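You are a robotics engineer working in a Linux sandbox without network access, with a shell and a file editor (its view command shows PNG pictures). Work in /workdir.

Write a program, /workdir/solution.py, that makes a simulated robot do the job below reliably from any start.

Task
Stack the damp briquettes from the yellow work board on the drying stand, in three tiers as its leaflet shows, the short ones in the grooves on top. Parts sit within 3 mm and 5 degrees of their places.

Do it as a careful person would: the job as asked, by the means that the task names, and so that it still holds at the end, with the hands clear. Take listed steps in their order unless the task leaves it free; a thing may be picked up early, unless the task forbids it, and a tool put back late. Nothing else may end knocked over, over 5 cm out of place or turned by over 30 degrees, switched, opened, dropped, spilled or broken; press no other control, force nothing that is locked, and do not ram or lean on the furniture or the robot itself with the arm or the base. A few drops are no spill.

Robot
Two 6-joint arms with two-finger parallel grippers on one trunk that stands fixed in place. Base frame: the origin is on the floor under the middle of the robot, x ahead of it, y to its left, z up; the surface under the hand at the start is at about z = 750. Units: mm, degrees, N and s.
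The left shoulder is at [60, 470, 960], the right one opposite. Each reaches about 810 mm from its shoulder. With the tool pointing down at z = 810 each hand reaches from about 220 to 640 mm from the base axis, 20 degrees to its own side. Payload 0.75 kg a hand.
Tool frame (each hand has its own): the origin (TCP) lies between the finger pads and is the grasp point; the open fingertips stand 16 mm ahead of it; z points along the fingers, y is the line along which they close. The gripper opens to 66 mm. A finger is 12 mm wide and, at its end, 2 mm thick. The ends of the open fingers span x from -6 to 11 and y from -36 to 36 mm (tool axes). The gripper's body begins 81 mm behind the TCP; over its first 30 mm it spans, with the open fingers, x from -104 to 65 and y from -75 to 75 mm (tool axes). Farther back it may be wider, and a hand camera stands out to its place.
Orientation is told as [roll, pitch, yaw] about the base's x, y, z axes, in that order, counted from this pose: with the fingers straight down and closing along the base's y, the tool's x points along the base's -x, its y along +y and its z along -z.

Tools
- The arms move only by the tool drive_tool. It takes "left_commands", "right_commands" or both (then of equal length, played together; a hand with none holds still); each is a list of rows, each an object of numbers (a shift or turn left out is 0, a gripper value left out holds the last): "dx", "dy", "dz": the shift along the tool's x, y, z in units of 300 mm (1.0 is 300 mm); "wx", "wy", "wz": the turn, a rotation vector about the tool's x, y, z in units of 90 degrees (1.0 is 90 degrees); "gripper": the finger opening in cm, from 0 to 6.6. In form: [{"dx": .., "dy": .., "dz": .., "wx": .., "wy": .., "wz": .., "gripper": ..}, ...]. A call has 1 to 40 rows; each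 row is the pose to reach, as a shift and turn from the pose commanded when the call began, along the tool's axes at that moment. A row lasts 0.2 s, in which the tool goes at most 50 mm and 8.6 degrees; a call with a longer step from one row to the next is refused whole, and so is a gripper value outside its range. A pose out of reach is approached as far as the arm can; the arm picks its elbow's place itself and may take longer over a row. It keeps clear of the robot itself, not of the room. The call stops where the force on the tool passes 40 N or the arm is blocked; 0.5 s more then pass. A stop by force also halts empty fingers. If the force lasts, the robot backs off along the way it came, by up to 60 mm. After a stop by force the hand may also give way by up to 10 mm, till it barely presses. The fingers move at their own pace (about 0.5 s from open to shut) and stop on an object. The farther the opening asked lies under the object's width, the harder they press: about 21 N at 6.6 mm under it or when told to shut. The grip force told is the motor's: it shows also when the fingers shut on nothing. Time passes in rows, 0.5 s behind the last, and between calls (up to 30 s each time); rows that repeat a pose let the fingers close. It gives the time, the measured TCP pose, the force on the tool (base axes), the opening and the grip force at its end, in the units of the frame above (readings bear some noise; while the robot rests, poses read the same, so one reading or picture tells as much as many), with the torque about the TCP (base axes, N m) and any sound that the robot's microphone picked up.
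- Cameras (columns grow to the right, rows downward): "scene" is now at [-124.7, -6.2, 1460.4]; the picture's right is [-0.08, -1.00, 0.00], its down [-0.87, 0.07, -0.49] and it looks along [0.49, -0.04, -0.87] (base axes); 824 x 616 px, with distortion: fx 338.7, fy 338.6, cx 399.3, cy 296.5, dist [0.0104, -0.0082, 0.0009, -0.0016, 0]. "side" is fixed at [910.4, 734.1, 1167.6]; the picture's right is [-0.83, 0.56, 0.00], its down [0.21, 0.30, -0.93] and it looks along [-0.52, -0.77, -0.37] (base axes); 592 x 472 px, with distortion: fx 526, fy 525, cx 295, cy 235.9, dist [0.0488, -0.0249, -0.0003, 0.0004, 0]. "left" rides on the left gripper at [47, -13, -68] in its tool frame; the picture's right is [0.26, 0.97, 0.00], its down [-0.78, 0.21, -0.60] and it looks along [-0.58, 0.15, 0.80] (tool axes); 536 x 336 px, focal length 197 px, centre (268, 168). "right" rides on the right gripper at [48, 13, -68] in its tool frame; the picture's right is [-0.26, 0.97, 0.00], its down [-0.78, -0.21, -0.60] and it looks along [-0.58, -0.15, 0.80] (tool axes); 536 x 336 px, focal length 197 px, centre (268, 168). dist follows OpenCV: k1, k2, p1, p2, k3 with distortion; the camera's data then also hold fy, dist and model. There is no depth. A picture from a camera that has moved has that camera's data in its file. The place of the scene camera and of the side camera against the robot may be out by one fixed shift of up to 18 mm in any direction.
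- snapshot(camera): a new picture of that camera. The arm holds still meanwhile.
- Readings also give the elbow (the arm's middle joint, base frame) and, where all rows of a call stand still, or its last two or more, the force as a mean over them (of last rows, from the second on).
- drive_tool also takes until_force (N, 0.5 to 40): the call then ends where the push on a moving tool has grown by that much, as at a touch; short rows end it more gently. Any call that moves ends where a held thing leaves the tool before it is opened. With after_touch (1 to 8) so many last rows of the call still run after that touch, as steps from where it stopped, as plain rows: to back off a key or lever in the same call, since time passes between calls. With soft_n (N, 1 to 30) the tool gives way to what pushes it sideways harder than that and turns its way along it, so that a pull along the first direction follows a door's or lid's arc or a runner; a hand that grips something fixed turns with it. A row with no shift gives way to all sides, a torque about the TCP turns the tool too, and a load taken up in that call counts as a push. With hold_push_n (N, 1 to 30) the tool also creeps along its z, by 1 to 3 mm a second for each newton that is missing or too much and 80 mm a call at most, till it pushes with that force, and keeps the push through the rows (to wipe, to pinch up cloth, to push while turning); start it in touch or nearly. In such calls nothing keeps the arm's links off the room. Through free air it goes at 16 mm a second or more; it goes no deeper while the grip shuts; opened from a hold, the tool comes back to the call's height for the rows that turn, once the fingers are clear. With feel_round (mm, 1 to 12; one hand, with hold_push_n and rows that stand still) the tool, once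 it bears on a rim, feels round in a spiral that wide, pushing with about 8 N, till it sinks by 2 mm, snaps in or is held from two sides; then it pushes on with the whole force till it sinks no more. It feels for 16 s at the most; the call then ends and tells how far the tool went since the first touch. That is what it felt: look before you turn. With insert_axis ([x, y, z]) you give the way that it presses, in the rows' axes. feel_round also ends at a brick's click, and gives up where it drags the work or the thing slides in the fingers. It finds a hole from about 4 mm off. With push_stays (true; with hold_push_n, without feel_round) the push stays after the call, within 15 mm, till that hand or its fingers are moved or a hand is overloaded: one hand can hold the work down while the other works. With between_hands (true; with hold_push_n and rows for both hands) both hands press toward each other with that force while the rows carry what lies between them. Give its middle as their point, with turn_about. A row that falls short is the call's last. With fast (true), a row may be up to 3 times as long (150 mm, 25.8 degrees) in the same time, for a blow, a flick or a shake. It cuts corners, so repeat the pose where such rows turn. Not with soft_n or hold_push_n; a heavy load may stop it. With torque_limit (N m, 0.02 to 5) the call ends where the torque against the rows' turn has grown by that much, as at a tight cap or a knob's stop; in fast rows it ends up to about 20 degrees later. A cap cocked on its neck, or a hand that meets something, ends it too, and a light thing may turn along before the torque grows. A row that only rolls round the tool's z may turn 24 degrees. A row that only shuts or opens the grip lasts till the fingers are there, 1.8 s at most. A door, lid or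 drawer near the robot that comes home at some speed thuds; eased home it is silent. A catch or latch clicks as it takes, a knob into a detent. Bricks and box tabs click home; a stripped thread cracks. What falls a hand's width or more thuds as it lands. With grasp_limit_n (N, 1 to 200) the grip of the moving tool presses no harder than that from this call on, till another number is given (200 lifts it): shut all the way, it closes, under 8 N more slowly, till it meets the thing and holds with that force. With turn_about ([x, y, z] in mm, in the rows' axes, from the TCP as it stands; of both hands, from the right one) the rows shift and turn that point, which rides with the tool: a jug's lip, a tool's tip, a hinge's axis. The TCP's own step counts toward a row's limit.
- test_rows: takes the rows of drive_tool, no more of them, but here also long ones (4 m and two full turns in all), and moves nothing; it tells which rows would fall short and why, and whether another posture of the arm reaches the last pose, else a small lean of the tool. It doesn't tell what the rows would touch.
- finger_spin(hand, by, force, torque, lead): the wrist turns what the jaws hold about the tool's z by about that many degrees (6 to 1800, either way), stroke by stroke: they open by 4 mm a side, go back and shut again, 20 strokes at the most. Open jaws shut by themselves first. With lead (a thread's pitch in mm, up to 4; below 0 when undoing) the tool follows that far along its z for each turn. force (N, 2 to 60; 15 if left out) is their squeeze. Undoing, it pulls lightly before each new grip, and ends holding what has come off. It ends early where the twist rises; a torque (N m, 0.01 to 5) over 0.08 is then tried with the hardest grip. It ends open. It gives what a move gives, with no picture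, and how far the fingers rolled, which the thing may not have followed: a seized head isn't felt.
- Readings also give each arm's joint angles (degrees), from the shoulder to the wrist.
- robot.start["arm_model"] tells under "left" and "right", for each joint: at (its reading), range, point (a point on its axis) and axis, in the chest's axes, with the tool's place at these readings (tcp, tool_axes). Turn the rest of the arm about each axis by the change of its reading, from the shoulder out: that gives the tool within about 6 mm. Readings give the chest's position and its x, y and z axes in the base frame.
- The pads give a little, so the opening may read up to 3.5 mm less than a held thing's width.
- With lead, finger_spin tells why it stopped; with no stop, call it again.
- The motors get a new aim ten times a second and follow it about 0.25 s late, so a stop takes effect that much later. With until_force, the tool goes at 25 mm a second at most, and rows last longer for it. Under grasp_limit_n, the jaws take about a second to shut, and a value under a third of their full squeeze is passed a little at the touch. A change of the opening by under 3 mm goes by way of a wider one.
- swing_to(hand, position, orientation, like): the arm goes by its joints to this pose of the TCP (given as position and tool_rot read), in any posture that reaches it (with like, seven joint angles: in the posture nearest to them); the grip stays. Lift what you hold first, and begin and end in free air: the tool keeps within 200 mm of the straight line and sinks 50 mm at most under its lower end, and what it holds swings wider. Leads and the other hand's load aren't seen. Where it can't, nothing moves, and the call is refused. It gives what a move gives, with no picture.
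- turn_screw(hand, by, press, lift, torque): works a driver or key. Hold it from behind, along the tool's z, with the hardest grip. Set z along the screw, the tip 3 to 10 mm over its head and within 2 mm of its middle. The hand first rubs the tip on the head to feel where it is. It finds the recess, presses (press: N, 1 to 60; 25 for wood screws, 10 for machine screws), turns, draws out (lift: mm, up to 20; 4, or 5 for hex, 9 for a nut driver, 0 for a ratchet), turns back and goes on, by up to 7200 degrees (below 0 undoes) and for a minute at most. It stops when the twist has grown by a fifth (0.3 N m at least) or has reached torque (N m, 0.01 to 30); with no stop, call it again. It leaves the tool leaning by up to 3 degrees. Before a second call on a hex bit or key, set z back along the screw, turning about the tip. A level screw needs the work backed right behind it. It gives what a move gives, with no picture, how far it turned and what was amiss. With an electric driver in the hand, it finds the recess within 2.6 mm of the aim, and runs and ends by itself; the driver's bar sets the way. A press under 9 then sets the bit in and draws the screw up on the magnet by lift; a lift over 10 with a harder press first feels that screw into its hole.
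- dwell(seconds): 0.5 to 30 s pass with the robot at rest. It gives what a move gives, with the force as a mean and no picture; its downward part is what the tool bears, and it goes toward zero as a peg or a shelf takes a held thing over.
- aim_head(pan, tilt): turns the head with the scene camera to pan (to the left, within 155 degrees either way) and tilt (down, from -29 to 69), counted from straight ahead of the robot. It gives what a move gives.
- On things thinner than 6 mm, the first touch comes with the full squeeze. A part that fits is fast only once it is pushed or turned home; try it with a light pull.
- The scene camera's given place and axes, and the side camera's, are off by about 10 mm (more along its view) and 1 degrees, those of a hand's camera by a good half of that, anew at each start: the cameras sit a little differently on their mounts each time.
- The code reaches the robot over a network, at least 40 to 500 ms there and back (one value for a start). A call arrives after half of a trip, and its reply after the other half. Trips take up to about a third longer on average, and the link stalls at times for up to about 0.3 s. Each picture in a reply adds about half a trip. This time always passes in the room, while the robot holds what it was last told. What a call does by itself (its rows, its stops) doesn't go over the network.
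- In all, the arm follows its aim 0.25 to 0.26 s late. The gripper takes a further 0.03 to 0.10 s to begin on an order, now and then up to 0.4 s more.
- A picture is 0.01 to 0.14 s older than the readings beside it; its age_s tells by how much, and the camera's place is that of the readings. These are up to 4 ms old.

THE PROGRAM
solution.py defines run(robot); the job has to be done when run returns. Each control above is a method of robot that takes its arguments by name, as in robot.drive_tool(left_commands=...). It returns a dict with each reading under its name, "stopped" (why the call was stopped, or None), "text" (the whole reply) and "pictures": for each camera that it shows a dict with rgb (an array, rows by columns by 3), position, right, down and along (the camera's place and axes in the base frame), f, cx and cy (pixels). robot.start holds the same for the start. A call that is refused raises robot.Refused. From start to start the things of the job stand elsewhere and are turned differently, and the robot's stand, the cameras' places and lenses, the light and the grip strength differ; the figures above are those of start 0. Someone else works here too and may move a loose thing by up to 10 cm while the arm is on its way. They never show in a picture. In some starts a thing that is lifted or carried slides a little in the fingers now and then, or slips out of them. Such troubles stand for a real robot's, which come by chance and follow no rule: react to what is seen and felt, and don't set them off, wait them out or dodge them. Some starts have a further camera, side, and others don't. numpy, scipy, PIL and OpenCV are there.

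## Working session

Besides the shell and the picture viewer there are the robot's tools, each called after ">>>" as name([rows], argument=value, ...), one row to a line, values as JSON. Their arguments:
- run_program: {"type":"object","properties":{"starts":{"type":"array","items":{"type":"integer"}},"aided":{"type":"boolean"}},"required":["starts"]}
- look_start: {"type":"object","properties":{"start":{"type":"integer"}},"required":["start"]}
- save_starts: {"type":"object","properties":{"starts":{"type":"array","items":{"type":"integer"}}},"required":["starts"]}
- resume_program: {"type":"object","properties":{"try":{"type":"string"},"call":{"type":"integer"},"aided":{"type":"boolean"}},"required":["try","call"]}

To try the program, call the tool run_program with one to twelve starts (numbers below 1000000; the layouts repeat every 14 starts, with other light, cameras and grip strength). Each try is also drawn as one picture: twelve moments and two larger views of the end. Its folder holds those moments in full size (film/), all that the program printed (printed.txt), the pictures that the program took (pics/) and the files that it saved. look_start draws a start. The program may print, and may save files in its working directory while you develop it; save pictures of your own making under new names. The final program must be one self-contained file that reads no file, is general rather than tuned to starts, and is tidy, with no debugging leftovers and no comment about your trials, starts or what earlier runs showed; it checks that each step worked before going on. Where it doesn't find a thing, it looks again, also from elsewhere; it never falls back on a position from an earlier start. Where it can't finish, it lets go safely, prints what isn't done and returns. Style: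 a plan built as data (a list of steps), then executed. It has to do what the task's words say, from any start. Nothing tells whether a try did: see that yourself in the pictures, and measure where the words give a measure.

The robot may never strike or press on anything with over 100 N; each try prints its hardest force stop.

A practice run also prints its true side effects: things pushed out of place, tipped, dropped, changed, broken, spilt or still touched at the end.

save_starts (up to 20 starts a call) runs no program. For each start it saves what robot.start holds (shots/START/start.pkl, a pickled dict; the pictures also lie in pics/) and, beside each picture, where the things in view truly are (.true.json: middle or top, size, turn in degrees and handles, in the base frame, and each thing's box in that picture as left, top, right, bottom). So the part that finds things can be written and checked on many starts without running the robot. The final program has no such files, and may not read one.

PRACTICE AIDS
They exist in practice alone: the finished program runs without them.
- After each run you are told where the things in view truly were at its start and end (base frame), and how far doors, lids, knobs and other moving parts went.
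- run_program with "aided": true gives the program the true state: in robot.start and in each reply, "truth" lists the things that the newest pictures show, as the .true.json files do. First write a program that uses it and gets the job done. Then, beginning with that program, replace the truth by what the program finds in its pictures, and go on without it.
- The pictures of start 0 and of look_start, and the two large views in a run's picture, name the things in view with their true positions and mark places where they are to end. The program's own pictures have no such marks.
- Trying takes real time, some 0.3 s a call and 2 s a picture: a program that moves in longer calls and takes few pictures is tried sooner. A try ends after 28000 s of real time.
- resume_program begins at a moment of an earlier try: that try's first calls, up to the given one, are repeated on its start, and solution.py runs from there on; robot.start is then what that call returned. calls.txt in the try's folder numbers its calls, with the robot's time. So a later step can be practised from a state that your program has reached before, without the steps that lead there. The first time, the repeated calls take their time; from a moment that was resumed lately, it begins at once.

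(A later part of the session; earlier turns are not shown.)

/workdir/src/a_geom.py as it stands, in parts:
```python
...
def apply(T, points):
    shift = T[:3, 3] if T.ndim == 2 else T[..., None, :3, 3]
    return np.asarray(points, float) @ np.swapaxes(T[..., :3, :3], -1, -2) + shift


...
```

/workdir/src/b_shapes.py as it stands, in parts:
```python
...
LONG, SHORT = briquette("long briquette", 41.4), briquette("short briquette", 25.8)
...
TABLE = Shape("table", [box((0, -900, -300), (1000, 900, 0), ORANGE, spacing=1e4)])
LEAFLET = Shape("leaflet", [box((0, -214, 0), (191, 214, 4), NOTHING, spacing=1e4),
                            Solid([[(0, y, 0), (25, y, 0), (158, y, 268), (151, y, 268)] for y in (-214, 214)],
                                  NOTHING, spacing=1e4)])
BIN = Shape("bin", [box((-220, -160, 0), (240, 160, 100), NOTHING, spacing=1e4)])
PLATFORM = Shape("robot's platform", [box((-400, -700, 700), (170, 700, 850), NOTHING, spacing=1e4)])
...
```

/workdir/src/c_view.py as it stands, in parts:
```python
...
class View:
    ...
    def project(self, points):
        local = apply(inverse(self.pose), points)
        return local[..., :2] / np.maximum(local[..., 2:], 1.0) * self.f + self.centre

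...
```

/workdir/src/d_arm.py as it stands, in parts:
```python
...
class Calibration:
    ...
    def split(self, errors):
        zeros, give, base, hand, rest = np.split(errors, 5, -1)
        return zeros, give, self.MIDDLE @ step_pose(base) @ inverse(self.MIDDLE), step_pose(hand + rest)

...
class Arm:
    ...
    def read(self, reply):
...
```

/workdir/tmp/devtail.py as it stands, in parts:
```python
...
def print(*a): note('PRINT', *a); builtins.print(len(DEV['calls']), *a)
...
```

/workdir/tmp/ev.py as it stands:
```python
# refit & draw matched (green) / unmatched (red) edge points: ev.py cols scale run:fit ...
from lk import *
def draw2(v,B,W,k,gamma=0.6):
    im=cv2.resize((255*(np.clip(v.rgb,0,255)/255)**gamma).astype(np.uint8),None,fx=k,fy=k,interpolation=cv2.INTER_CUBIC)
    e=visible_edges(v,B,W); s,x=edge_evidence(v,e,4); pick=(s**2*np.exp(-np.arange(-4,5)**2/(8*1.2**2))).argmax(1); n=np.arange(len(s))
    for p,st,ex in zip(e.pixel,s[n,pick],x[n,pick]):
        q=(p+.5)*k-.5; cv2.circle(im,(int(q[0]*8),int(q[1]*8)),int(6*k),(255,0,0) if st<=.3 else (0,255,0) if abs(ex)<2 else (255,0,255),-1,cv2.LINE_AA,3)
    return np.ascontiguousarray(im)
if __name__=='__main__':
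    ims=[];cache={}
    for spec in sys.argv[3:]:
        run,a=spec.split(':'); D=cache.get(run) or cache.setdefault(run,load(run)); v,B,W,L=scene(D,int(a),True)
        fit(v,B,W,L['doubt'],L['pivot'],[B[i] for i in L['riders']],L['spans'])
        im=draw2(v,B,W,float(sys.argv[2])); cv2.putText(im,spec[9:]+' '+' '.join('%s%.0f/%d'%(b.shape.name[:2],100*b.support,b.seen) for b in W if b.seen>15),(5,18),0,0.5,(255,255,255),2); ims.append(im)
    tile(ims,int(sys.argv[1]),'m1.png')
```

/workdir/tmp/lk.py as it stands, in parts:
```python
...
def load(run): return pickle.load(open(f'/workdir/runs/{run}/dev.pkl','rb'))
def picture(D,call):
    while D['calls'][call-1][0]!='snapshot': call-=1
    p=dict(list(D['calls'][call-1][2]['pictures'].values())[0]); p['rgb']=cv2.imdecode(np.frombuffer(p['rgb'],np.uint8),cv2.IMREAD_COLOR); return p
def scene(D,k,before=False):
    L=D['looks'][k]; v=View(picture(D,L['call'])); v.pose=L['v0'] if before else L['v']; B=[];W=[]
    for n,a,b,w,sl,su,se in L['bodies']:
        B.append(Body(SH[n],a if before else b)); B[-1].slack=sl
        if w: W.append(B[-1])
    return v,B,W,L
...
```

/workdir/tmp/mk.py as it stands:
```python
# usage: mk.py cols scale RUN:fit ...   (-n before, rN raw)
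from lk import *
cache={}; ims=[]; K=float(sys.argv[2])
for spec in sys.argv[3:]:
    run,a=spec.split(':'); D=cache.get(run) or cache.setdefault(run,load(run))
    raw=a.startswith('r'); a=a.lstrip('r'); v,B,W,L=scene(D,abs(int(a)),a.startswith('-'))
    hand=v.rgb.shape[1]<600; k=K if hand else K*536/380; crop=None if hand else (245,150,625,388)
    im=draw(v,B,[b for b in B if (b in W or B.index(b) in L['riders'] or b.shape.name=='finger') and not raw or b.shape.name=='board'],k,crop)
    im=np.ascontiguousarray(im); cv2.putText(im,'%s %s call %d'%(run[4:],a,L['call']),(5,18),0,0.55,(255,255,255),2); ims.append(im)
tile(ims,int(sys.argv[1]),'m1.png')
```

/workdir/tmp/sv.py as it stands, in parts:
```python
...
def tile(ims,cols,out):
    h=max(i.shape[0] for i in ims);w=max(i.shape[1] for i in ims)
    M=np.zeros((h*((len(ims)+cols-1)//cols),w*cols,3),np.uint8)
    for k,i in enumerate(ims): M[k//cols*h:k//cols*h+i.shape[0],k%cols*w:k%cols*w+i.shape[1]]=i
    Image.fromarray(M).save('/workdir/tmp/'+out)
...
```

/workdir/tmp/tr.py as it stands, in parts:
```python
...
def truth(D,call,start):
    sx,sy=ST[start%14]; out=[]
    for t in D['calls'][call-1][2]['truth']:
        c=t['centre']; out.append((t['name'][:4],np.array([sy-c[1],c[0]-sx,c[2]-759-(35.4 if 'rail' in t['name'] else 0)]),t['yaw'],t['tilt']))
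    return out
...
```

```bash
cd /workdir/tmp && OMP_NUM_THREADS=1 python3 ev.py 3 1.25 011_start28:352 011_start29:92 011_start29:170 011_start32:416 011_start32:534 011_start35:132 011_start35:151 011_start37:262 011_start29:270; ls -la m1.png
```

```text
-rw-r--r-- 1 agent agent 2759020 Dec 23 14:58 m1.png
```

View /workdir/tmp/m1.png

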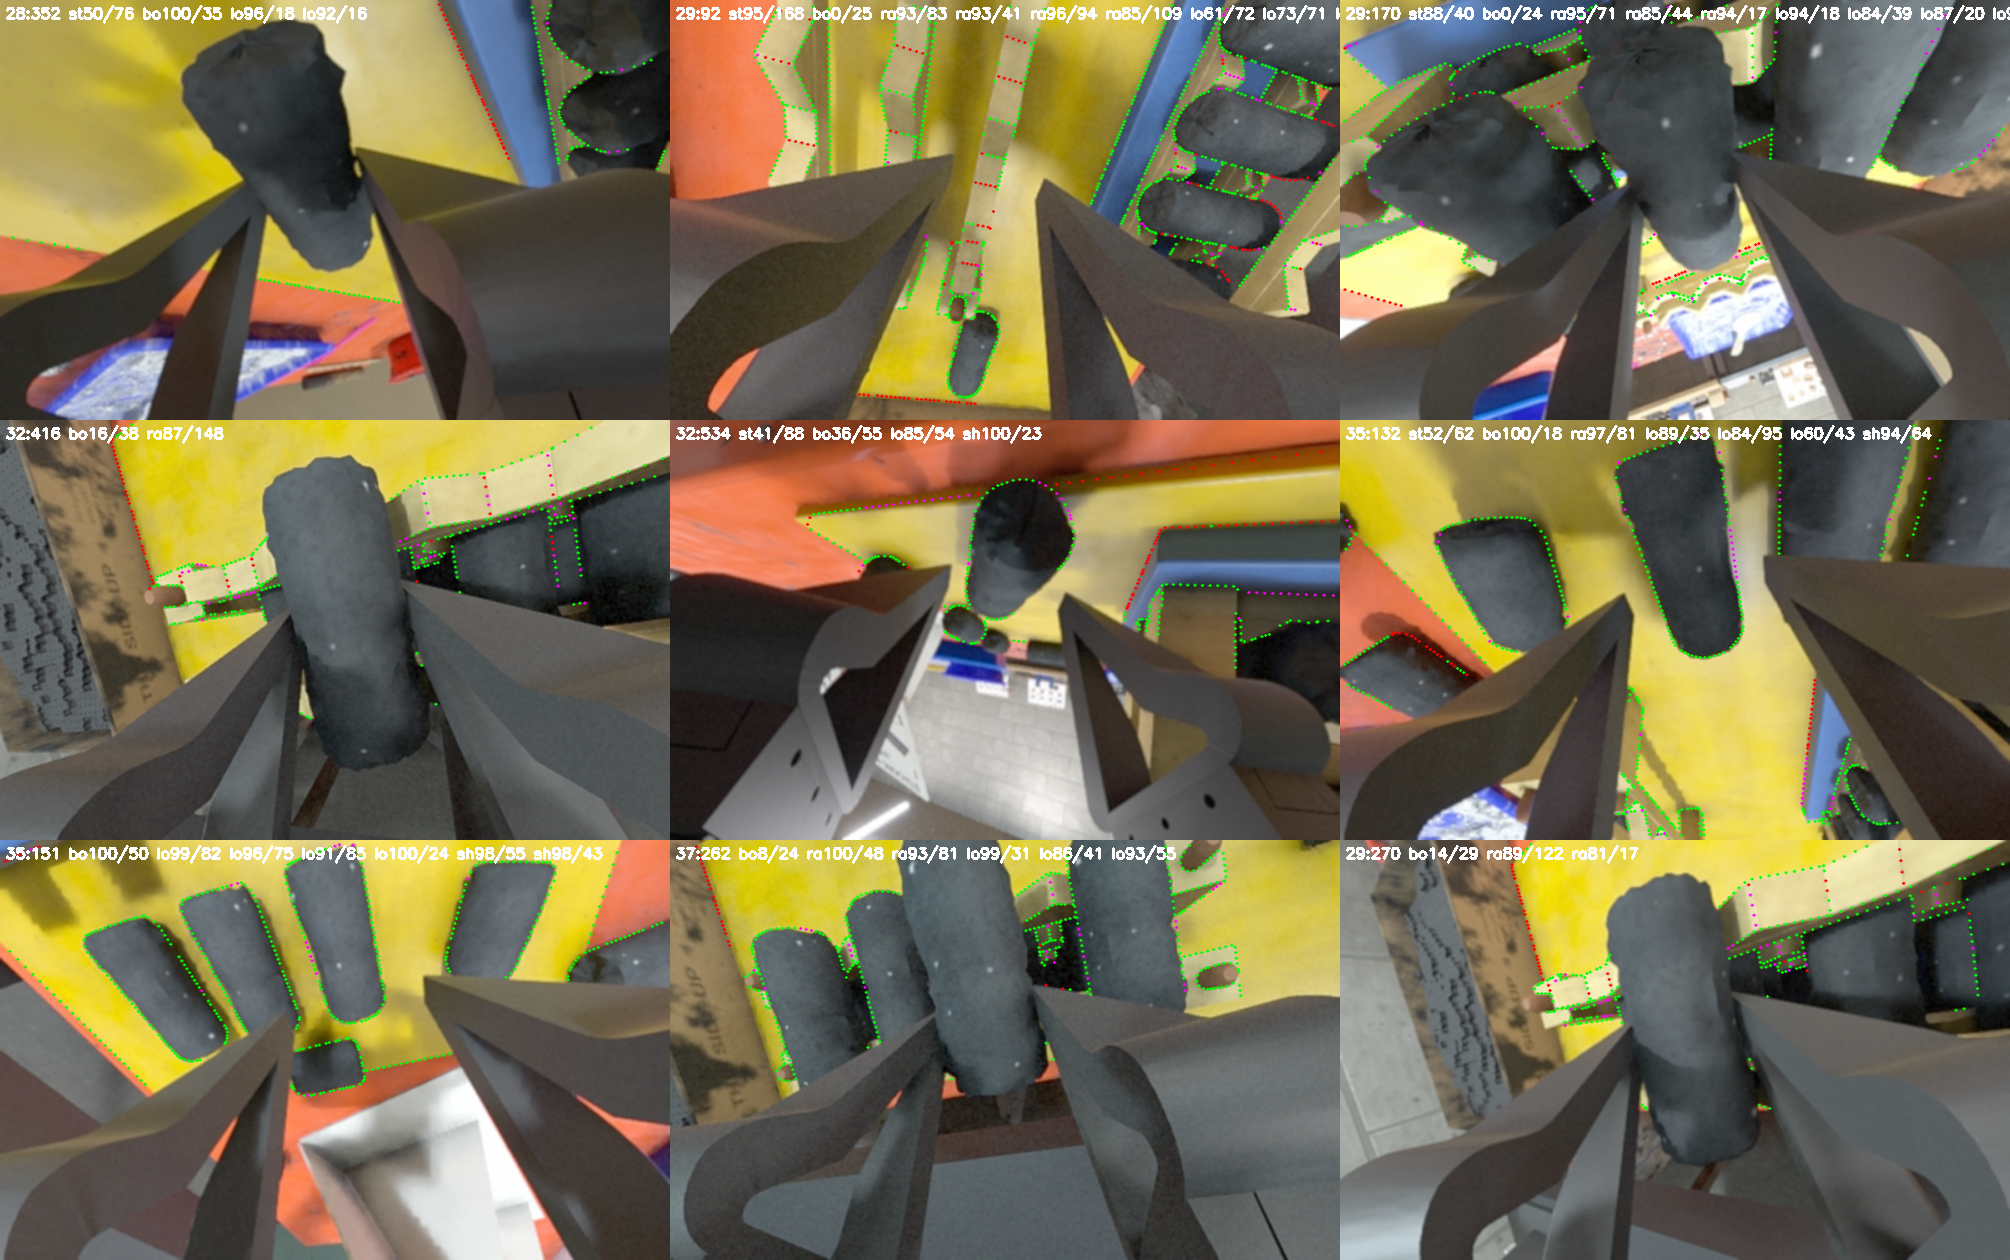

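```bash
cd /workdir/tmp && cat > sc.py <<'E'
# scene picture(s) with all bodies' outlines: sc.py cols scale RUN:fit ...
from lk import *
ims=[]; k=float(sys.argv[2])
for spec in sys.argv[3:]:
    run,a=spec.split(':'); D=load(run); v,B,W,L=scene(D,int(a))
    im=np.ascontiguousarray(cv2.resize(np.clip(v.rgb,0,255).astype(np.uint8),None,fx=k,fy=k,interpolation=cv2.INTER_CUBIC))
    for b in B:
        if b.shape in (TABLE,PLATFORM): continue
        for s in (b.shape.solids if b.shape in (BIN,LEAFLET) else [b.shape.hull]):
            h=cv2.convexHull(np.round((v.project(apply(b.pose,s.corners))+.5)*k).astype(np.int32)); cv2.polylines(im,[h],True,(0,255,0) if b.shape is not SHORT else (0,255,255),1)
    im=np.ascontiguousarray(im[int(100*k):int(430*k),int(130*k):int(720*k)]); cv2.putText(im,spec,(5,18),0,0.55,(255,255,255),2); ims.append(im)
tile(ims,int(sys.argv[1]),'m1.png')
E
OMP_NUM_THREADS=1 python3 sc.py 1 2.6 011_start37:320; grep -n "sh[0-9]*/2[5-9] " ../runs/011_start37/log.txt | grep "step 0.0 0.0 0.0 0.0 0.0 0.0" | cut -c1-200 | tail -12; grep SURVEY ../runs/011_start37/log.txt | tr '\n' ';' | cut -c1-900
```

```text
367:280 547   fit#179 step 0.0 0.0 0.0 0.0 0.0 0.0 | ra91/100 ra77/107 lo100/35 lo100/30 lo100/32 sh100/32 sh100/27 sh100/26 sh67/27 0.1s
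401:306 595   fit#192 step 0.0 0.0 0.0 0.0 0.0 0.0 | ra94/123 lo100/38 lo100/30 lo100/32 sh100/31 sh100/27 sh100/26 sh67/27 0.0s
437:333 642   fit#207 step 0.0 0.0 0.0 0.0 0.0 0.0 | lo100/36 lo100/30 lo100/33 sh100/32 sh100/26 sh100/26 sh67/27 0.0s
468:357 687   fit#222 step 0.0 0.0 0.0 0.0 0.0 0.0 | lo100/36 lo100/30 sh100/32 sh100/26 sh100/26 sh70/27 lo100/27 0.0s
498:379 729   fit#237 step 0.0 0.0 0.0 0.0 0.0 0.0 | lo100/30 sh100/31 sh100/26 sh100/26 sh67/27 lo100/28 0.0s
528:403 780   fit#252 step 0.0 0.0 0.0 0.0 0.0 0.0 | sh100/33 sh100/25 sh100/26 sh63/27 lo100/26 0.0s
551:422 828   fit#264 step 0.0 0.0 0.0 0.0 0.0 0.0 | sh100/33 sh100/25 sh100/26 sh67/27 0.0s
569:435 856   fit#271 step 0.0 0.0 0.0 0.0 0.0 0.0 | sh100/32 sh100/25 sh100/26 sh67/27 0.0s
604:462 905   fit#288 step 0.0 0.0 0.0 0.0 0.0 0.0 | sh100/33 sh100/24 sh100/26 sh67/27 0.0s
634:485 949   fit#303 step 0.0 0.0 0.0 0.0 0.0 0.0 | sh100/33 sh100/27 sh63/27 0.0s
668:511 995   fit#320 step 0.0 0.0 0.0 0.0 0.0 0.0 | sh100/32 sh67/27 0.0s
676:516 1008   fit#322 step 0.0 0.0 0.0 0.0 0.0 0.0 | sh100/32 sh7/27 0.0s
22 62 SURVEY [11, 3, 4] cpu 13;44 104 SURVEY [10, 3, 4] cpu 17;64 144 SURVEY [9, 3, 4] cpu 21;85 185 SURVEY [8, 4, 4] cpu 25;105 224 SURVEY [7, 4, 4] cpu 29;134 275 SURVEY [7, 4, 3] cpu 33;159 321 SURVEY [7, 4, 2] cpu 38;186 368 SURVEY [6, 4, 2] cpu 43;211 415 SURVEY [5, 4, 2] cpu 48;232 456 SURVEY [4, 4, 2] cpu 53;255 501 SURVEY [4, 4, 2] cpu 57;280 547 SURVEY [3, 4, 2] cpu 62;306 595 SURVEY [3, 4, 1] cpu 68;333 642 SURVEY [4, 4, 0] cpu 73;357 687 SURVEY [3, 4, 0] cpu 77;379 729 SURVEY [2, 4, 0] cpu 82;403 780 SURVEY [1, 4, 0] cpu 86;422 828 SURVEY [1, 4, 0] cpu 93;435 856 SURVEY [1, 4, 0] cpu 96;462 905 SURVEY [0, 4, 0] cpu 103;485 949 SURVEY [0, 3, 0] cpu 106;511 995 SURVEY [0, 2, 0] cpu 110;516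 1008 SURVEY [0, 1, 0] cpu 111;
```

View /workdir/tmp/m1.png

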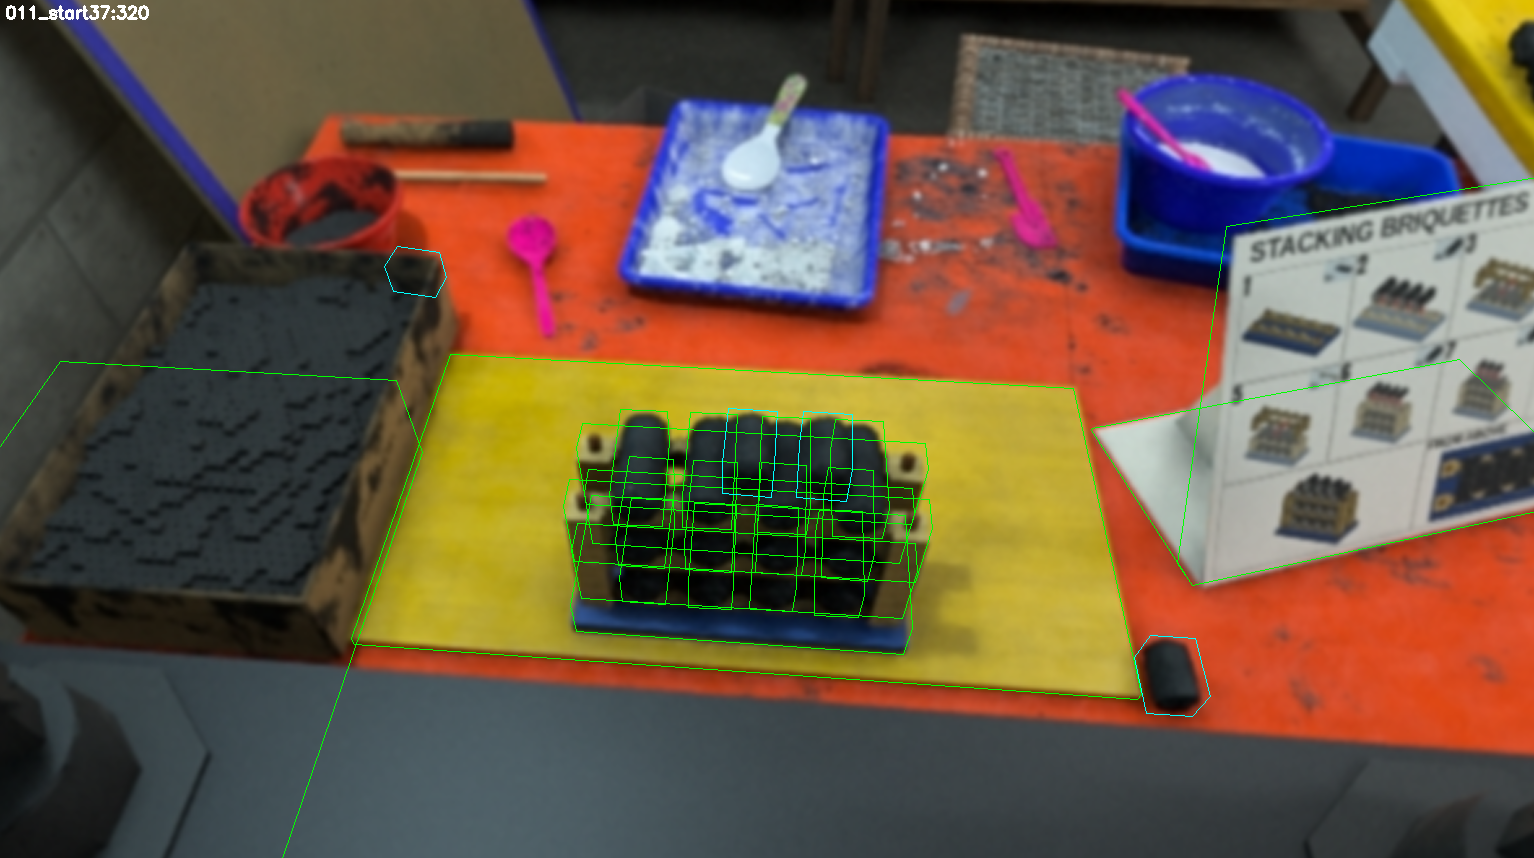

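```bash
cd /workdir/tmp && cat > q7.py <<'E'
from tr import *
from scipy.optimize import linear_sum_assignment
for r in sorted(glob.glob('../runs/%s*'%sys.argv[1])):
    D=pickle.load(open(r+'/dev.pkl','rb')); start=int(r.split('start')[1]); prev=None; out=[]
    for i,(n,kw,rep) in enumerate(D['calls']):
        if 'left_position' in rep: hands=[(np.array(rep[h+'_position']),rep[h+'_gripper_width']) for h in('left','right')]
        if 'truth' not in rep: continue
        cur=np.array([t['centre'] for t in rep['truth']])
        if prev is not None and len(cur)==len(prev):
            d=np.linalg.norm(cur[:,None]-prev[None],axis=-1); a,b=linear_sum_assignment(d**0.5)
            for x,y in zip(a,b):
                near=min(np.linalg.norm(cur[x]-h[0]) for h in hands)
                if d[x,y]>4 and (near>85 or min(np.linalg.norm(prev[y]-h[0]) for h in ph)>85): out.append('%d %s %s->%s near %.0f'%(i+1,rep['truth'][x]['name'][:4],prev[y],cur[x],near))
        prev=cur; ph=hands
    print(r[8:],len(out),out[:3])
E
python3 q7.py 011; grep -h "PRINT" ../runs/009*/log.txt ../runs/010*/log.txt | cut -d' ' -f4- | cut -d: -f2 | cut -c1-70 | sort | uniq -c | sort -rn | head -20
```

```text
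011_start28 0 []
011_start29 0 []
011_start31 45 ['334 notc [291. 158. 878.]->[203. 149. 770.] near 196', '335 notc [203. 149. 770.]->[-16. 146.  59.] near 935', '350 long [320. 240. 861.]->[332. 240. 863.] near 99']
011_start32 0 []
011_start33 0 []
011_start35 12 ['384 notc [291. 109. 878.]->[284. 109. 880.] near 64', '391 long [321. 191. 861.]->[310. 192. 862.] near 106', '391 notc [347. 108. 822.]->[341. 109. 824.] near 91']
011_start36 0 []
011_start37 0 []
011_start38 12 ['349 notc [291. 109. 878.]->[286. 108. 880.] near 66', '376 long [291. 108. 822.]->[255. 111. 802.] near 255', '376 notc [319.  81. 860.]->[242.  72. 799.] near 220']
011_start41 8 ['281 notc [637.  77. 763.]->[634.  80. 776.] near 125', '283 notc [634.  80. 776.]->[441. 190. 955.] near 122', '284 notc [441. 190. 955.]->[416. 261. 802.] near 126']
     16  the long briquette does not sit in its place
     14  the right hand's picture does not show what was expected
     10  no hand can bring the long briquette there
      9  the left hand's picture does not show what was expected
      7  the right arm has no free way
      5  it is not clear how the short briquette sits in the hand
      3  the first tier makes no headway. Not done
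      2 no hand can bring the long briquette there
      2  the second tier makes no headway. Not done
      2  the long briquette is not where it seemed to be
      2  the long briquette could not be brought home
      1  the outer grooves makes no headway. Not done
      1  stopped in row 11 (right hand)
      1  it found no way there; nothing moved. Not done
```

```bash
cd /workdir && awk '$1>=404 && $1<=420' runs/011_start33/log.txt | grep -v drive | cut -c1-200; grep -h "not where\|did not close\|empty" runs/009*/log.txt runs/010*/log.txt runs/008*/log.txt | cut -c1-150; cat tmp/p1.py; cat tmp/ed.py; cat tmp/jb.py
```

```text
405 821   fit#268 step 0.3 0.2 -0.3 -0.0 0.0 -0.0 | st97/97 bo63/52 lo0/91 LO43/9 LO100/19 sh67/24 0.4s
405 821 PLACED  lags -0.22 0.43 0.22 -0.05 -0.35 -0.91 0.14 2.30 0.61 0.04 0.43 -0.07
407 830 SCENE
408 830   fit#269 step 0.0 0.0 0.0 0.0 0.0 0.0 | sh100/30 sh100/29 sh100/21 0.0s
408 830   fit#270 step 0.0 0.0 0.0 0.0 0.0 0.0 | lo50/22 lo15/25 0.0s
408 830 SURVEY [1, 3, 0] cpu 93
408 830 TAKE left long  453 13 774 hd 89  z -0.00 -0.26 -0.97 grip 5.0 0.0 3.8 q -45 65 48 -14 55 -126
411 839   fit#271 step -0.1 0.3 0.2 -0.0 -0.1 0.0 | st99/152 bo100/17 RA95/69 lo4/82 LO100/31 LO78/23 LO97/29 LO89/18 sh80/15 0.7s
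411 839 PRINT third tier: the long briquette is not where it seemed to be
413 848 SCENE
414 848   fit#276 step 0.0 0.0 0.0 0.0 0.0 0.0 | sh100/30 sh100/30 sh100/21 0.0s
414 848   fit#277 step 0.0 0.0 0.0 0.0 0.0 0.0 | lo52/27 lo16/25 0.0s
414 848 SURVEY [0, 3, 0] cpu 96
417 856   fit#278 step 0.1 -0.3 -0.2 0.0 0.1 0.0 | st100/18 bo99/89 RA100/9 0.1s
417 856 TAKE left long  480 13 776 hd -90  z -0.00 -0.26 -0.97 grip 2.4 0.0 5.8 q -44 71 35 -12 62 52
419 862   fit#280 step -0.1 0.0 -0.0 0.0 -0.0 -0.0 | st100/74 bo100/50 RA100/13 LO100/15 LO72/29 sh100/42 lo98/80 0.3s
30 70 PRINT first tier: the long briquette is not where it seemed to be
24 70 PRINT first tier: the long briquette is not where it seemed to be
import sys
from sv import *
P=pickle.load(open('surveys.pkl','rb'))
import os
if not os.path.exists('worlds.pkl'):
    W={}
    for st in range(14):
        w=World(View(P[st])); TB=true_bodies(st); to_true=TB[0].pose@inverse(w.stand.pose)
        W[st]=[(b.shape.name,to_true@b.pose) for b in w.clutter+[p for p in w.parts if p.shape is SHORT]]
    pickle.dump(W,open('worlds.pkl','wb'))
W=pickle.load(open('worlds.pkl','rb')); SH={s.name:s for s in (SHORT,LEAFLET,BIN)}
class R: pass
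def places(shape,T,xs,ys,z,a):
    return [Body(shape,T@pose((x,y,z),turn(Z,a)),1) for x in xs for y in ys]
for st in map(int,sys.argv[1:]):
    r=R(); r.start=pickle.load(open(f'../shots/{st}/start.pkl','rb')); arms=[Arm(r,h) for h in('left','right')]
    TB=true_bodies(st); w=World.__new__(World); w.stand,w.board,w.table=TB[:3]; w.platform=Body(PLATFORM,pose())
    w.parts=TB[3:]+[Body(SHORT,T) for n,T in W[st] if 'short' in n]; w.clutter=[Body(SH[n],T) for n,T in W[st] if 'short' not in n]
    S=w.stand.pose; plan=[]
    for k in range(3):
        plan.append(places(LONG,S,(-81,-27,27,81),(0,),45.5+56*k,90))
        if k<2: plan.append(places(RAIL,S,(0,),(-28,28),28+56*k,0))
    plan.append(places(SHORT,S,(-54,0,54),(0,),45.5+112+22.3,90))
    out='%d:'%st; t0=time.time(); tm=0
    for pl in plan:
        while pl:
            parts=w.loose(pl[0].shape)
            if not parts: out+=' none'; break
            t=time.time()
            ch=plan_transfer(w,arms,parts,pl,w.bodies)
            if ch is None: ch=plan_transfer(w,arms,parts,pl,[b for b in w.bodies if b not in w.loose()]); out+=' BLOCKED'
            if ch is None: out+=' FAIL(%s %s)'%(pl[0].shape.name[:4],[p.at[:2].round().tolist() for p in parts]); parts[0].pose=pl[0].pose; parts[0].place=1; pl.pop(0); continue
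            tm=max(tm,time.time()-t)
            def d(h):
                T=h.target.pose@h.turn@h.grip.pose; q=h.arm.calibration.solve(T)
                return '%s%s%.0f/e%.0f'%(h.arm.name[0],{26:'LEG',17.5:'PIN'}.get(h.grip.width,''),np.degrees(np.arccos(min(1,-T[2,2]))),q[2])
            if len(ch)>2: out+=' [%s %s]'%(ch[0].target.at[:2].round().astype(int),'>'.join(d(h) for h in ch))
            else: out+=' '+d(ch[0])[0]
            p=ch[0].target; p.pose=ch[-1].target.pose; p.place=1; pl.remove(ch[-1].target)
        out+=' |'
    print(out,'%.0fs max %.1f'%(time.time()-t0,tm),flush=True)
def sub(path,*pairs):
    path='/workdir/'+path; s=open(path).read()
    for a,b in zip(pairs[::2],pairs[1::2]):
        assert a in s,(path,a)
        s=s.replace(a,b)
    open(path,'w').write(s)
def between(path,a,b,new):
    path='/workdir/'+path; s=open(path).read(); i=s.index(a); j=s.index(b,i) if b else len(s)
    open(path,'w').write(s[:i]+new+s[j:])
# offline Job from a logged state: job=job_at(run, call)
from lk import *
exec(open('/workdir/src/g_job.py').read())
ALL_PLACES=[p for s in PLAN for p in s.places]
def job_at(D,call):
    class R: start=D['start']; Refused=Exception
    job=Job(R); s=D['end'] if call is None else D['states'][max(k for k in D['states'] if k<=call)]
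    def body(n,T,i,extra): return Body(SH[n],np.array(T),None if i is None else ALL_PLACES[i])
    w=job.world=World.__new__(World); job.eye=s['eye']; w.mirages=[]
    w.stand,w.board,w.table,w.platform=[body(*b) for b in s['fixed']]; w.clutter=[body(*b) for b in s['clutter']]; w.parts=[body(*b) for b in s['parts']]
    for a,d in zip(job.arms,s['arms']):
        a.calibration.errors,a.calibration.doubt,a.lags,a.mount,a.aim,a.joints,a.width=(d[k] for k in ('errors','doubt','lags','mount','aim','joints','width'))
    return job
```

```bash
cd /workdir && awk '$1>=392 && $1<=405' runs/011_start33/log.txt | cut -c1-200; cd tmp; OMP_NUM_THREADS=1 python3 mk.py 3 1.1 011_start33:265 011_start33:267 011_start33:268 011_start33:271 ; python3 - <<'E'
from tr import *
D=pickle.load(open('../runs/011_start33/dev.pkl','rb'))
for c in range(398,413):
    t=min(D['calls'][c-1][2]['truth'],key=lambda t:np.linalg.norm(np.array(t['centre'])-(450,0,776))); print(c,D['calls'][c-1][0],t['centre'],t['yaw'],t['tilt'])
E
```

```text
392 800     drive r 1 miss 1.0 0.5 1.3 0.3 -0.2 -0.0 dq 0.00 0.10 0.00 0.03 0.12 0.00 err -0.04 -0.01 -0.13 0.25 -0.20 -0.11 F -7 -4 5
393 802    grip (0, 16) 34.7 14.1
394 804     drive r 4 miss -4.7 -2.9 -19.1 -0.9 1.4 -0.1 dq 0.00 -3.23 0.42 1.03 2.75 -1.20 err 0.02 1.41 0.34 -0.38 0.00 0.33 F 11 6 -6
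395 804   fit#262 step 0.0 0.0 0.0 0.0 0.0 0.0 |  0.0s
395 804    inhand 77/61 at 230.5 357.5 19.7 | 5.4 -0.1 8.8 axis -0.859 -0.003 0.511 up -0.51 -0.00 -0.86 w 34.7
395 804 PUT right long  452 13 776 hd 89  z 0.00 0.51 -0.86 grip 0.2 0.1 10.4 q 45 67 48 29 48 -65
396 810     drive r 12 miss 1.5 -0.1 0.3 0.1 -0.5 0.5 dq 16.50 -7.51 6.55 40.60 18.25 -37.11 err -0.10 0.10 -0.23 -0.01 -0.01 -0.75 F 1 1 1
397 810   fit#264 step -0.0 0.4 -0.3 -0.1 -0.0 -0.0 | st98/93 bo76/38 LO100/21 0.3s
397 810    inhand 81/64 at 40.7 134.3 48.1 | 5.6 0.0 9.1 axis -0.864 -0.015 0.503 up -0.50 0.00 -0.86 w 34.7
398 813     drive r 4 miss 1.5 -0.7 0.5 0.3 -0.3 -0.2 dq 0.14 2.72 -0.69 0.26 -1.13 -0.67 err -0.14 -0.19 0.37 0.22 -0.52 -0.34 F -4 -4 1
399 814     drive r 1 miss -0.1 -1.6 -2.3 -0.4 0.0 -0.2 dq 0.18 0.35 0.09 -0.07 -0.29 0.00 err 0.01 0.03 0.29 -0.41 -0.19 0.37 F 2 2 3
400 815     drive r 1 miss 0.9 1.0 2.4 0.0 0.0 -0.0 dq 0.08 -0.10 -0.11 0.15 -0.13 -0.09 err 0.00 0.08 -0.66 -0.22 0.52 0.41 F 4 4 -4
401 816     drive r 1 miss 0.5 -0.6 -2.3 -0.2 -0.1 -0.0 dq 0.00 0.15 0.08 -0.04 0.13 -0.08 err -0.01 0.20 0.03 -0.16 -0.23 -0.06 F -3 -4 3
402 816   fit#266 step -0.1 -0.2 -0.3 -0.1 0.0 0.0 | st100/55 bo46/39 LO100/8 0.2s
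402 816    inhand 81/69 at 41.2 133.7 17.8 | 5.7 0.1 9.1 axis -0.870 -0.019 0.493 up -0.49 0.00 -0.87 w 34.7
403 819    grip (42.7,) 42.5 0.1
404 821     drive r 5 miss 0.8 1.7 3.3 0.5 -0.1 -0.1 dq -1.48 -6.52 5.79 0.18 1.29 -1.15 err -0.01 -0.15 -0.21 0.36 -0.04 -0.03 F 7 8 -4
405 821   fit#268 step 0.3 0.2 -0.3 -0.0 0.0 -0.0 | st97/97 bo63/52 lo0/91 LO43/9 LO100/19 sh67/24 0.4s
405 821 PLACED  lags -0.22 0.43 0.22 -0.05 -0.35 -0.91 0.14 2.30 0.61 0.04 0.43 -0.07
398 drive_tool [454.0, 19.0, 783.0] -89.0 26
399 drive_tool [452.0, 18.0, 777.0] -90.0 26
400 drive_tool [453.0, 20.0, 781.0] -90.0 26
401 drive_tool [453.0, 19.0, 777.0] -89.0 26
402 snapshot [453.0, 19.0, 777.0] -89.0 26
403 drive_tool [457.0, 19.0, 777.0] -89.0 40
404 drive_tool [480.0, 19.0, 777.0] -89.0 115
405 snapshot [480.0, 19.0, 777.0] -89.0 115
406 drive_tool [480.0, 19.0, 777.0] -89.0 115
407 drive_tool [480.0, 19.0, 777.0] -89.0 115
408 snapshot [480.0, 19.0, 777.0] -89.0 115
409 drive_tool [480.0, 19.0, 777.0] -89.0 115
410 drive_tool [480.0, 19.0, 777.0] -89.0 115
411 snapshot [480.0, 19.0, 777.0] -89.0 115
412 drive_tool [480.0, 19.0, 777.0] -89.0 115
```

```bash
cd /workdir/tmp && cat > q8.py <<'E'
from tr import *
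for r in sorted(glob.glob('../runs/%s*'%sys.argv[1])):
    D=pickle.load(open(r+'/dev.pkl','rb')); start=int(r.split('start')[1]); L=open(r+'/log.txt').read().split('\n')
    ev=[(int(l.split()[0]),l) for l in L if (' TAKE ' in l and 'short' in l)]
    if not ev: continue
    print('==',start); last=None
    rel={int(l.split()[0]):[x for x in L[:i] if 'inhand' in x][-1].split()[3:8] for i,l in enumerate(L) if ' grip (' in l and not ' grip (0' in l}
    for c in range(ev[0][0],len(D['calls'])+1):
        if 'truth' not in D['calls'][c-1][2]: continue
        top=sorted([(int(t[1][0]),int(t[1][1]),t[3]) for t in truth(D,c,start) if t[0]=='long' and t[1][2]>150])
        if top!=last or c in rel: print(c,top,rel.get(c,''))
        last=top
E
python3 q8.py 011 | cut -c1-150
```

```text
== 28
509 [(-80, 2, 0), (-28, 1, 12), (26, 0, 3), (80, 0, 4)] 
523 [(-79, 2, 0), (-28, 0, 8), (30, 0, 5), (80, 0, 3)] 
524 [(-79, 1, 0), (-28, 0, 8), (30, 0, 4), (80, 0, 2)] 
525 [(-79, 2, 0), (-28, 0, 6), (30, -1, 3), (80, 0, 2)] 
526 [(-79, 1, 0), (-28, 0, 6), (31, -1, 2), (80, 0, 2)] 
527 [(-79, 1, 0), (-28, 0, 6), (31, -1, 2), (81, 0, 2)] 
528 [(-80, 3, 0), (-30, 2, 5), (30, 1, 0), (79, 2, 2)] 
529 [(-80, 2, 0), (-30, 1, 6), (30, 0, 1), (79, 1, 2)] 
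530 [(-80, 2, 0), (-30, 1, 8), (30, 0, 2), (79, 1, 2)] 
532 [(-80, 3, 0), (-30, 2, 5), (29, 1, 1), (79, 1, 2)] 
533 [(-80, 2, 0), (-30, 2, 8), (30, 0, 1), (79, 1, 2)] 
534 [(-81, 2, 0), (-30, 2, 6), (29, 1, 1), (79, 1, 2)] 
536 [(-81, 2, 0), (-30, 2, 6), (29, 0, 1), (79, 1, 2)] 
537 [(-81, 2, 0), (-30, 2, 6), (29, 0, 1), (79, 1, 1)] 
538 [(-81, 2, 0), (-30, 2, 6), (29, 1, 1), (79, 1, 1)] 
542 [(-81, 2, 0), (-30, 2, 6), (29, 1, 0), (79, 1, 1)] ['81/19', 'at', '-0.3', '-0.1', '183.0']
561 [(-81, 2, 0), (-30, 2, 6), (29, 1, 0), (79, 1, 0)] 
562 [(-81, 2, 0), (-30, 2, 5), (29, 1, 1), (79, 1, 0)] 
563 [(-81, 2, 0), (-30, 2, 5), (29, 1, 0), (80, 1, 0)] 
566 [(-81, 2, 0), (-30, 2, 5), (28, 1, 0), (80, 1, 0)] 
567 [(-81, 2, 0), (-31, 2, 1), (25, 1, 5), (83, 1, 4)] 
568 [(-81, 2, 0), (-30, 2, 5), (26, 1, 2), (82, 1, 0)] 
570 [(-81, 2, 0), (-30, 2, 6), (27, 1, 0), (83, 1, 2)] ['78/20', 'at', '53.8', '0.9', '181.6']
592 [(-81, 2, 0), (-30, 2, 6), (27, 1, 0), (83, 1, 2)] ['96/55', 'at', '122.3', '133.0', '20.3']
593 [(-81, 2, 0), (-30, 1, 6), (27, 1, 0), (83, 1, 1)] 
613 [(-81, 2, 0), (-30, 2, 6), (27, 1, 0), (83, 1, 1)] 
614 [(-81, 2, 0), (-30, 2, 5), (27, 1, 0), (83, 1, 1)] 
615 [(-81, 2, 1), (-30, 2, 5), (27, 1, 0), (83, 1, 1)] 
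616 [(-81, 2, 1), (-29, 2, 5), (27, 1, 0), (83, 1, 1)] 
617 [(-83, 2, 5), (-29, 2, 4), (27, 1, 0), (83, 1, 1)] ['84/29', 'at', '-53.9', '0.7', '182.6']
== 29
537 [(-81, 0, 0), (-26, 0, 60), (27, 1, 0), (79, -1, 5)] 
551 [(-81, 0, 0), (-28, 0, 55), (28, 1, 1), (79, -1, 5)] 
552 [(-81, 0, 0), (-28, 0, 57), (28, 1, 0), (79, -1, 5)] 
553 [(-81, 0, 0), (-27, 0, 60), (28, 1, 0), (79, -1, 5)] 
554 [(-81, 0, 0), (-27, 0, 60), (29, 1, 2), (79, -1, 5)] 
556 [(-81, 0, 0), (-27, 0, 59), (28, 1, 0), (79, -1, 5)] 
558 [(-81, 0, 0), (-27, 0, 59), (28, 1, 1), (79, -1, 5)] ['87/22', 'at', '0.6', '0.0', '181.5']
580 [(-81, 0, 0), (-27, 0, 59), (28, 1, 1), (80, -1, 1)] 
581 [(-81, 0, 0), (-27, 0, 59), (28, 1, 1), (84, -1, 11)] 
582 [(-81, 0, 0), (-27, 0, 58), (28, 1, 0), (84, -1, 10)] 
583 [(-81, 0, 0), (-28, 0, 56), (27, 1, 0), (84, -1, 8)] 
584 [(-81, 0, 0), (-28, 0, 56), (27, 1, 0), (84, -1, 7)] 
585 [(-81, 0, 0), (-28, 0, 56), (26, 1, 0), (84, -1, 6)] 
586 [(-81, 0, 0), (-28, 0, 56), (26, 1, 0), (83, -1, 2)] 
587 [(-81, 0, 0), (-28, 0, 56), (26, 1, 1), (82, -1, 0)] 
589 [(-81, 0, 0), (-28, 0, 56), (26, 1, 0), (82, -1, 1)] 
590 [(-81, 0, 0), (-28, 0, 57), (26, 1, 0), (82, -1, 0)] 
593 [(-81, 0, 0), (-28, 0, 56), (26, 1, 0), (83, -1, 2)] ['72/21', 'at', '54.9', '0.4', '182.2']
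608 [(-81, 0, 0), (-28, 0, 57), (26, 1, 0), (83, -1, 2)] 
618 [(-81, 0, 0), (-28, 0, 57), (26, 1, 0), (83, -1, 2)] ['96/47', 'at', '81.9', '170.2', '18.8']
641 [(-82, 0, 3), (-28, 0, 57), (26, 1, 0), (83, -1, 1)] 
643 [(-82, 0, 3), (-28, 0, 57), (26, 1, 0), (83, -1, 2)] 
644 [(-82, 0, 3), (-28, 0, 58), (26, 1, 0), (83, -1, 2)] 
645 [(-82, 0, 3), (-28, 0, 57), (26, 1, 0), (83, -1, 1)] 
647 [(-82, 0, 3), (-28, 0, 58), (26, 1, 0), (83, -1, 1)] ['74/21', 'at', '-54.6', '-0.9', '182.5']
== 33
440 [(-79, -1, 123), (-28, 0, 30), (25, 0, 4), (80, -1, 2)] 
455 [(-79, -1, 123), (-28, 0, 30), (26, 0, 8), (80, -1, 2)] 
456 [(-79, -1, 123), (-28, 0, 30), (27, 0, 9), (80, -1, 2)] 
457 [(-79, -1, 123), (-28, 0, 30), (27, 0, 11), (80, -1, 2)] 
458 [(-79, -1, 123), (-28, 0, 30), (26, 0, 6), (80, -1, 2)] 
459 [(-79, -1, 123), (-28, 0, 29), (29, 0, 15), (80, -1, 2)] ['62/22', 'at', '0.4', '0.6', '181.9']
476 [(-79, -1, 123), (-28, 0, 30), (29, 0, 15), (80, -1, 0)] 
477 [(-79, -1, 123), (-28, 0, 29), (28, 0, 15), (80, -1, 0)] 
481 [(-79, -1, 123), (-29, 0, 28), (28, 0, 14), (80, -1, 0)] 
483 [(-79, -1, 123), (-29, 0, 28), (28, 0, 15), (80, -1, 0)] 
485 [(-79, -1, 123), (-29, 0, 28), (26, -2, 23), (82, -1, 4)] ['98/20', 'at', '54.7', '0.6', '182.7']
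508 [(-79, -1, 123), (-29, 0, 28), (26, -2, 23), (82, -1, 4)] ['80/51', 'at', '40.8', '170.2', '20.4']
528 [(-80, -1, 126), (-28, 0, 29), (26, -2, 24), (82, -1, 3)] 
529 [(-80, -1, 126), (-28, 0, 30), (26, -2, 24), (82, -1, 4)] 
531 [(-80, -1, 127), (-28, 0, 30), (26, -2, 24), (82, -1, 4)] ['84/25', 'at', '-54.9', '0.9', '182.6']
== 36
460 [(-79, -1, 3), (-25, -1, 34), (29, -1, 4), (83, -1, 30)] 
474 [(-79, -1, 3), (-25, 0, 36), (29, -1, 4), (83, -1, 30)] 
475 [(-79, -1, 3), (-25, 0, 34), (29, -1, 4), (82, -1, 30)] 
476 [(-79, -1, 3), (-25, 0, 33), (29, -1, 4), (82, -1, 30)] 
478 [(-79, -1, 3), (-30, 0, 46), (29, -1, 4), (82, -1, 30)] 
479 [(-79, -1, 3), (-30, 0, 46), (29, -1, 4), (82, 0, 30)] 
480 [(-79, -1, 3), (-29, 0, 42), (29, -1, 4), (82, -1, 30)] 
482 [(-81, 0, 2), (-31, 1, 36), (27, 0, 3), (80, 0, 30)] 
483 [(-81, 0, 2), (-32, 2, 37), (27, 0, 3), (80, 0, 30)] 
484 [(-81, 0, 2), (-29, 2, 30), (27, 0, 3), (80, 0, 30)] 
== 37
462 [(-80, -1, 0), (-26, 1, 0), (28, 0, 30), (82, 1, 0)] 
478 [(-80, -1, 0), (-27, 0, 1), (28, 0, 30), (82, 1, 0)] 
480 [(-80, -1, 0), (-27, 0, 0), (28, 0, 32), (82, 1, 0)] ['95/26', 'at', '0.1', '0.4', '181.3']
499 [(-80, -1, 0), (-28, 0, 3), (28, 0, 30), (82, 1, 0)] 
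503 [(-80, -1, 0), (-28, 0, 3), (27, 0, 30), (82, 1, 0)] 
504 [(-80, -1, 0), (-28, 0, 4), (27, 0, 30), (82, 1, 0)] 
505 [(-80, -1, 0), (-28, 0, 3), (27, 0, 30), (82, 1, 0)] 
506 [(-80, -1, 0), (-28, 0, 3), (27, 0, 30), (82, 1, 0)] ['84/23', 'at', '54.4', '0.0', '182.0']
531 [(-80, -1, 0), (-27, 0, 0), (28, 0, 33), (83, 1, 3)] 
534 [(-80, -1, 0), (-27, 0, 0), (28, 0, 33), (83, 1, 3)] ['77/22', 'at', '-53.0', '0.1', '182.4']
== 41
489 [(-82, 1, 32), (-27, 1, 30), (28, 1, 0), (81, 2, 0)] 
504 [(-82, 1, 32), (-28, 1, 30), (27, 1, 0), (81, 2, 0)] 
505 [(-82, 1, 32), (-28, 1, 30), (29, 1, 5), (81, 2, 0)] 
506 [(-83, 1, 32), (-28, 1, 30), (29, 1, 5), (81, 2, 0)] 
508 [(-83, 1, 32), (-29, 1, 31), (29, 1, 5), (81, 2, 0)] 
509 [(-83, 1, 32), (-29, 1, 29), (29, 1, 4), (81, 2, 0)] 
512 [(-83, 1, 32), (-29, 1, 31), (30, 1, 4), (81, 2, 0)] 
513 [(-83, 2, 32), (-29, 2, 31), (29, 1, 3), (81, 2, 0)] 
514 [(-83, 2, 32), (-30, 3, 31), (29, 2, 2), (81, 3, 0)] 
516 [(-82, 1, 32), (-29, 2, 34), (30, 1, 4), (81, 2, 0)] 
517 [(-82, 2, 32), (-29, 3, 34), (30, 3, 1), (82, 3, 0)] 
518 [(-82, 1, 32), (-29, 2, 34), (30, 2, 1), (82, 2, 0)] 
519 [(-82, 1, 32), (-29, 2, 34), (30, 2, 2), (82, 2, 0)] 
520 [(-82, 1, 32), (-29, 2, 34), (31, 2, 2), (82, 2, 0)] 
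522 [(-82, 1, 32), (-29, 2, 34), (30, 2, 1), (82, 2, 0)] ['60/20', 'at', '0.1', '0.4', '181.0']
546 [(-82, 1, 31), (-29, 2, 34), (30, 2, 1), (81, 2, 0)] 
547 [(-82, 1, 31), (-29, 2, 33), (30, 2, 1), (81, 2, 0)] 
548 [(-82, 1, 31), (-29, 2, 35), (30, 2, 1), (81, 2, 0)] 
550 [(-82, 1, 31), (-29, 2, 34), (30, 2, 1), (81, 2, 0)] 
559 [(-82, 1, 31), (-29, 2, 34), (29, 1, 1), (81, 2, 0)] 
574 [(-82, 1, 31), (-29, 2, 34), (30, 2, 0), (81, 2, 0)] ['81/20', 'at', '0.1', '0.3', '180.5']
595 [(-82, 1, 31), (-29, 2, 34), (29, 2, 1), (81, 2, 0)] 
596 [(-82, 1, 31), (-29, 2, 33), (29, 2, 0), (81, 2, 0)] 
597 [(-82, 1, 31), (-29, 2, 32), (28, 2, 1), (81, 2, 0)] 
599 [(-82, 1, 31), (-29, 2, 33), (28, 2, 0), (81, 2, 0)] 
600 [(-82, 1, 31), (-30, 2, 32), (28, 2, 1), (81, 2, 0)] 
601 [(-82, 1, 31), (-29, 2, 32), (27, 2, 0), (81, 2, 0)] 
604 [(-82, 1, 31), (-29, 2, 34), (28, 2, 1), (81, 2, 0)] 
605 [(-82, 1, 31), (-30, 2, 32), (27, 2, 1), (81, 2, 0)] 
607 [(-82, 1, 31), (-29, 2, 35), (28, 2, 2), (82, 2, 1)] 
608 [(-82, 1, 31), (-30, 2, 33), (27, 2, 0), (81, 2, 0)] 
610 [(-82, 1, 31), (-30, 2, 33), (27, 2, 0), (81, 2, 0)] ['95/21', 'at', '53.8', '0.5', '181.3']
630 [(-82, 1, 31), (-28, 2, 31), (28, 2, 1), (82, 2, 2)] 
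631 [(-82, 1, 31), (-26, 1, 33), (29, 2, 6), (83, 2, 6)] 
632 [(-82, 1, 31), (-25, 1, 33), (30, 2, 8), (84, 2, 8)] 
633 [(-82, 1, 31), (-25, 1, 32), (29, 2, 6), (84, 2, 7)] 
635 [(-82, 1, 31), (-26, 1, 29), (28, 2, 3), (83, 2, 4)] 
636 [(-82, 1, 31), (-26, 1, 29), (28, 2, 4), (83, 2, 5)] 
637 [(-82, 1, 31), (-26, 1, 31), (29, 2, 5), (83, 2, 6)] 
639 [(-82, 1, 31), (-27, 1, 26), (28, 2, 1), (82, 2, 2)] 
640 [(-82, 1, 31), (-26, 1, 30), (29, 2, 4), (83, 2, 5)] 
641 [(-82, 1, 31), (-25, 1, 31), (29, 2, 5), (84, 2, 7)] 
643 [(-82, 1, 31), (-26, 1, 30), (29, 2, 4), (83, 2, 6)] ['84/20', 'at', '-53.4', '-0.8', '181.5']
```

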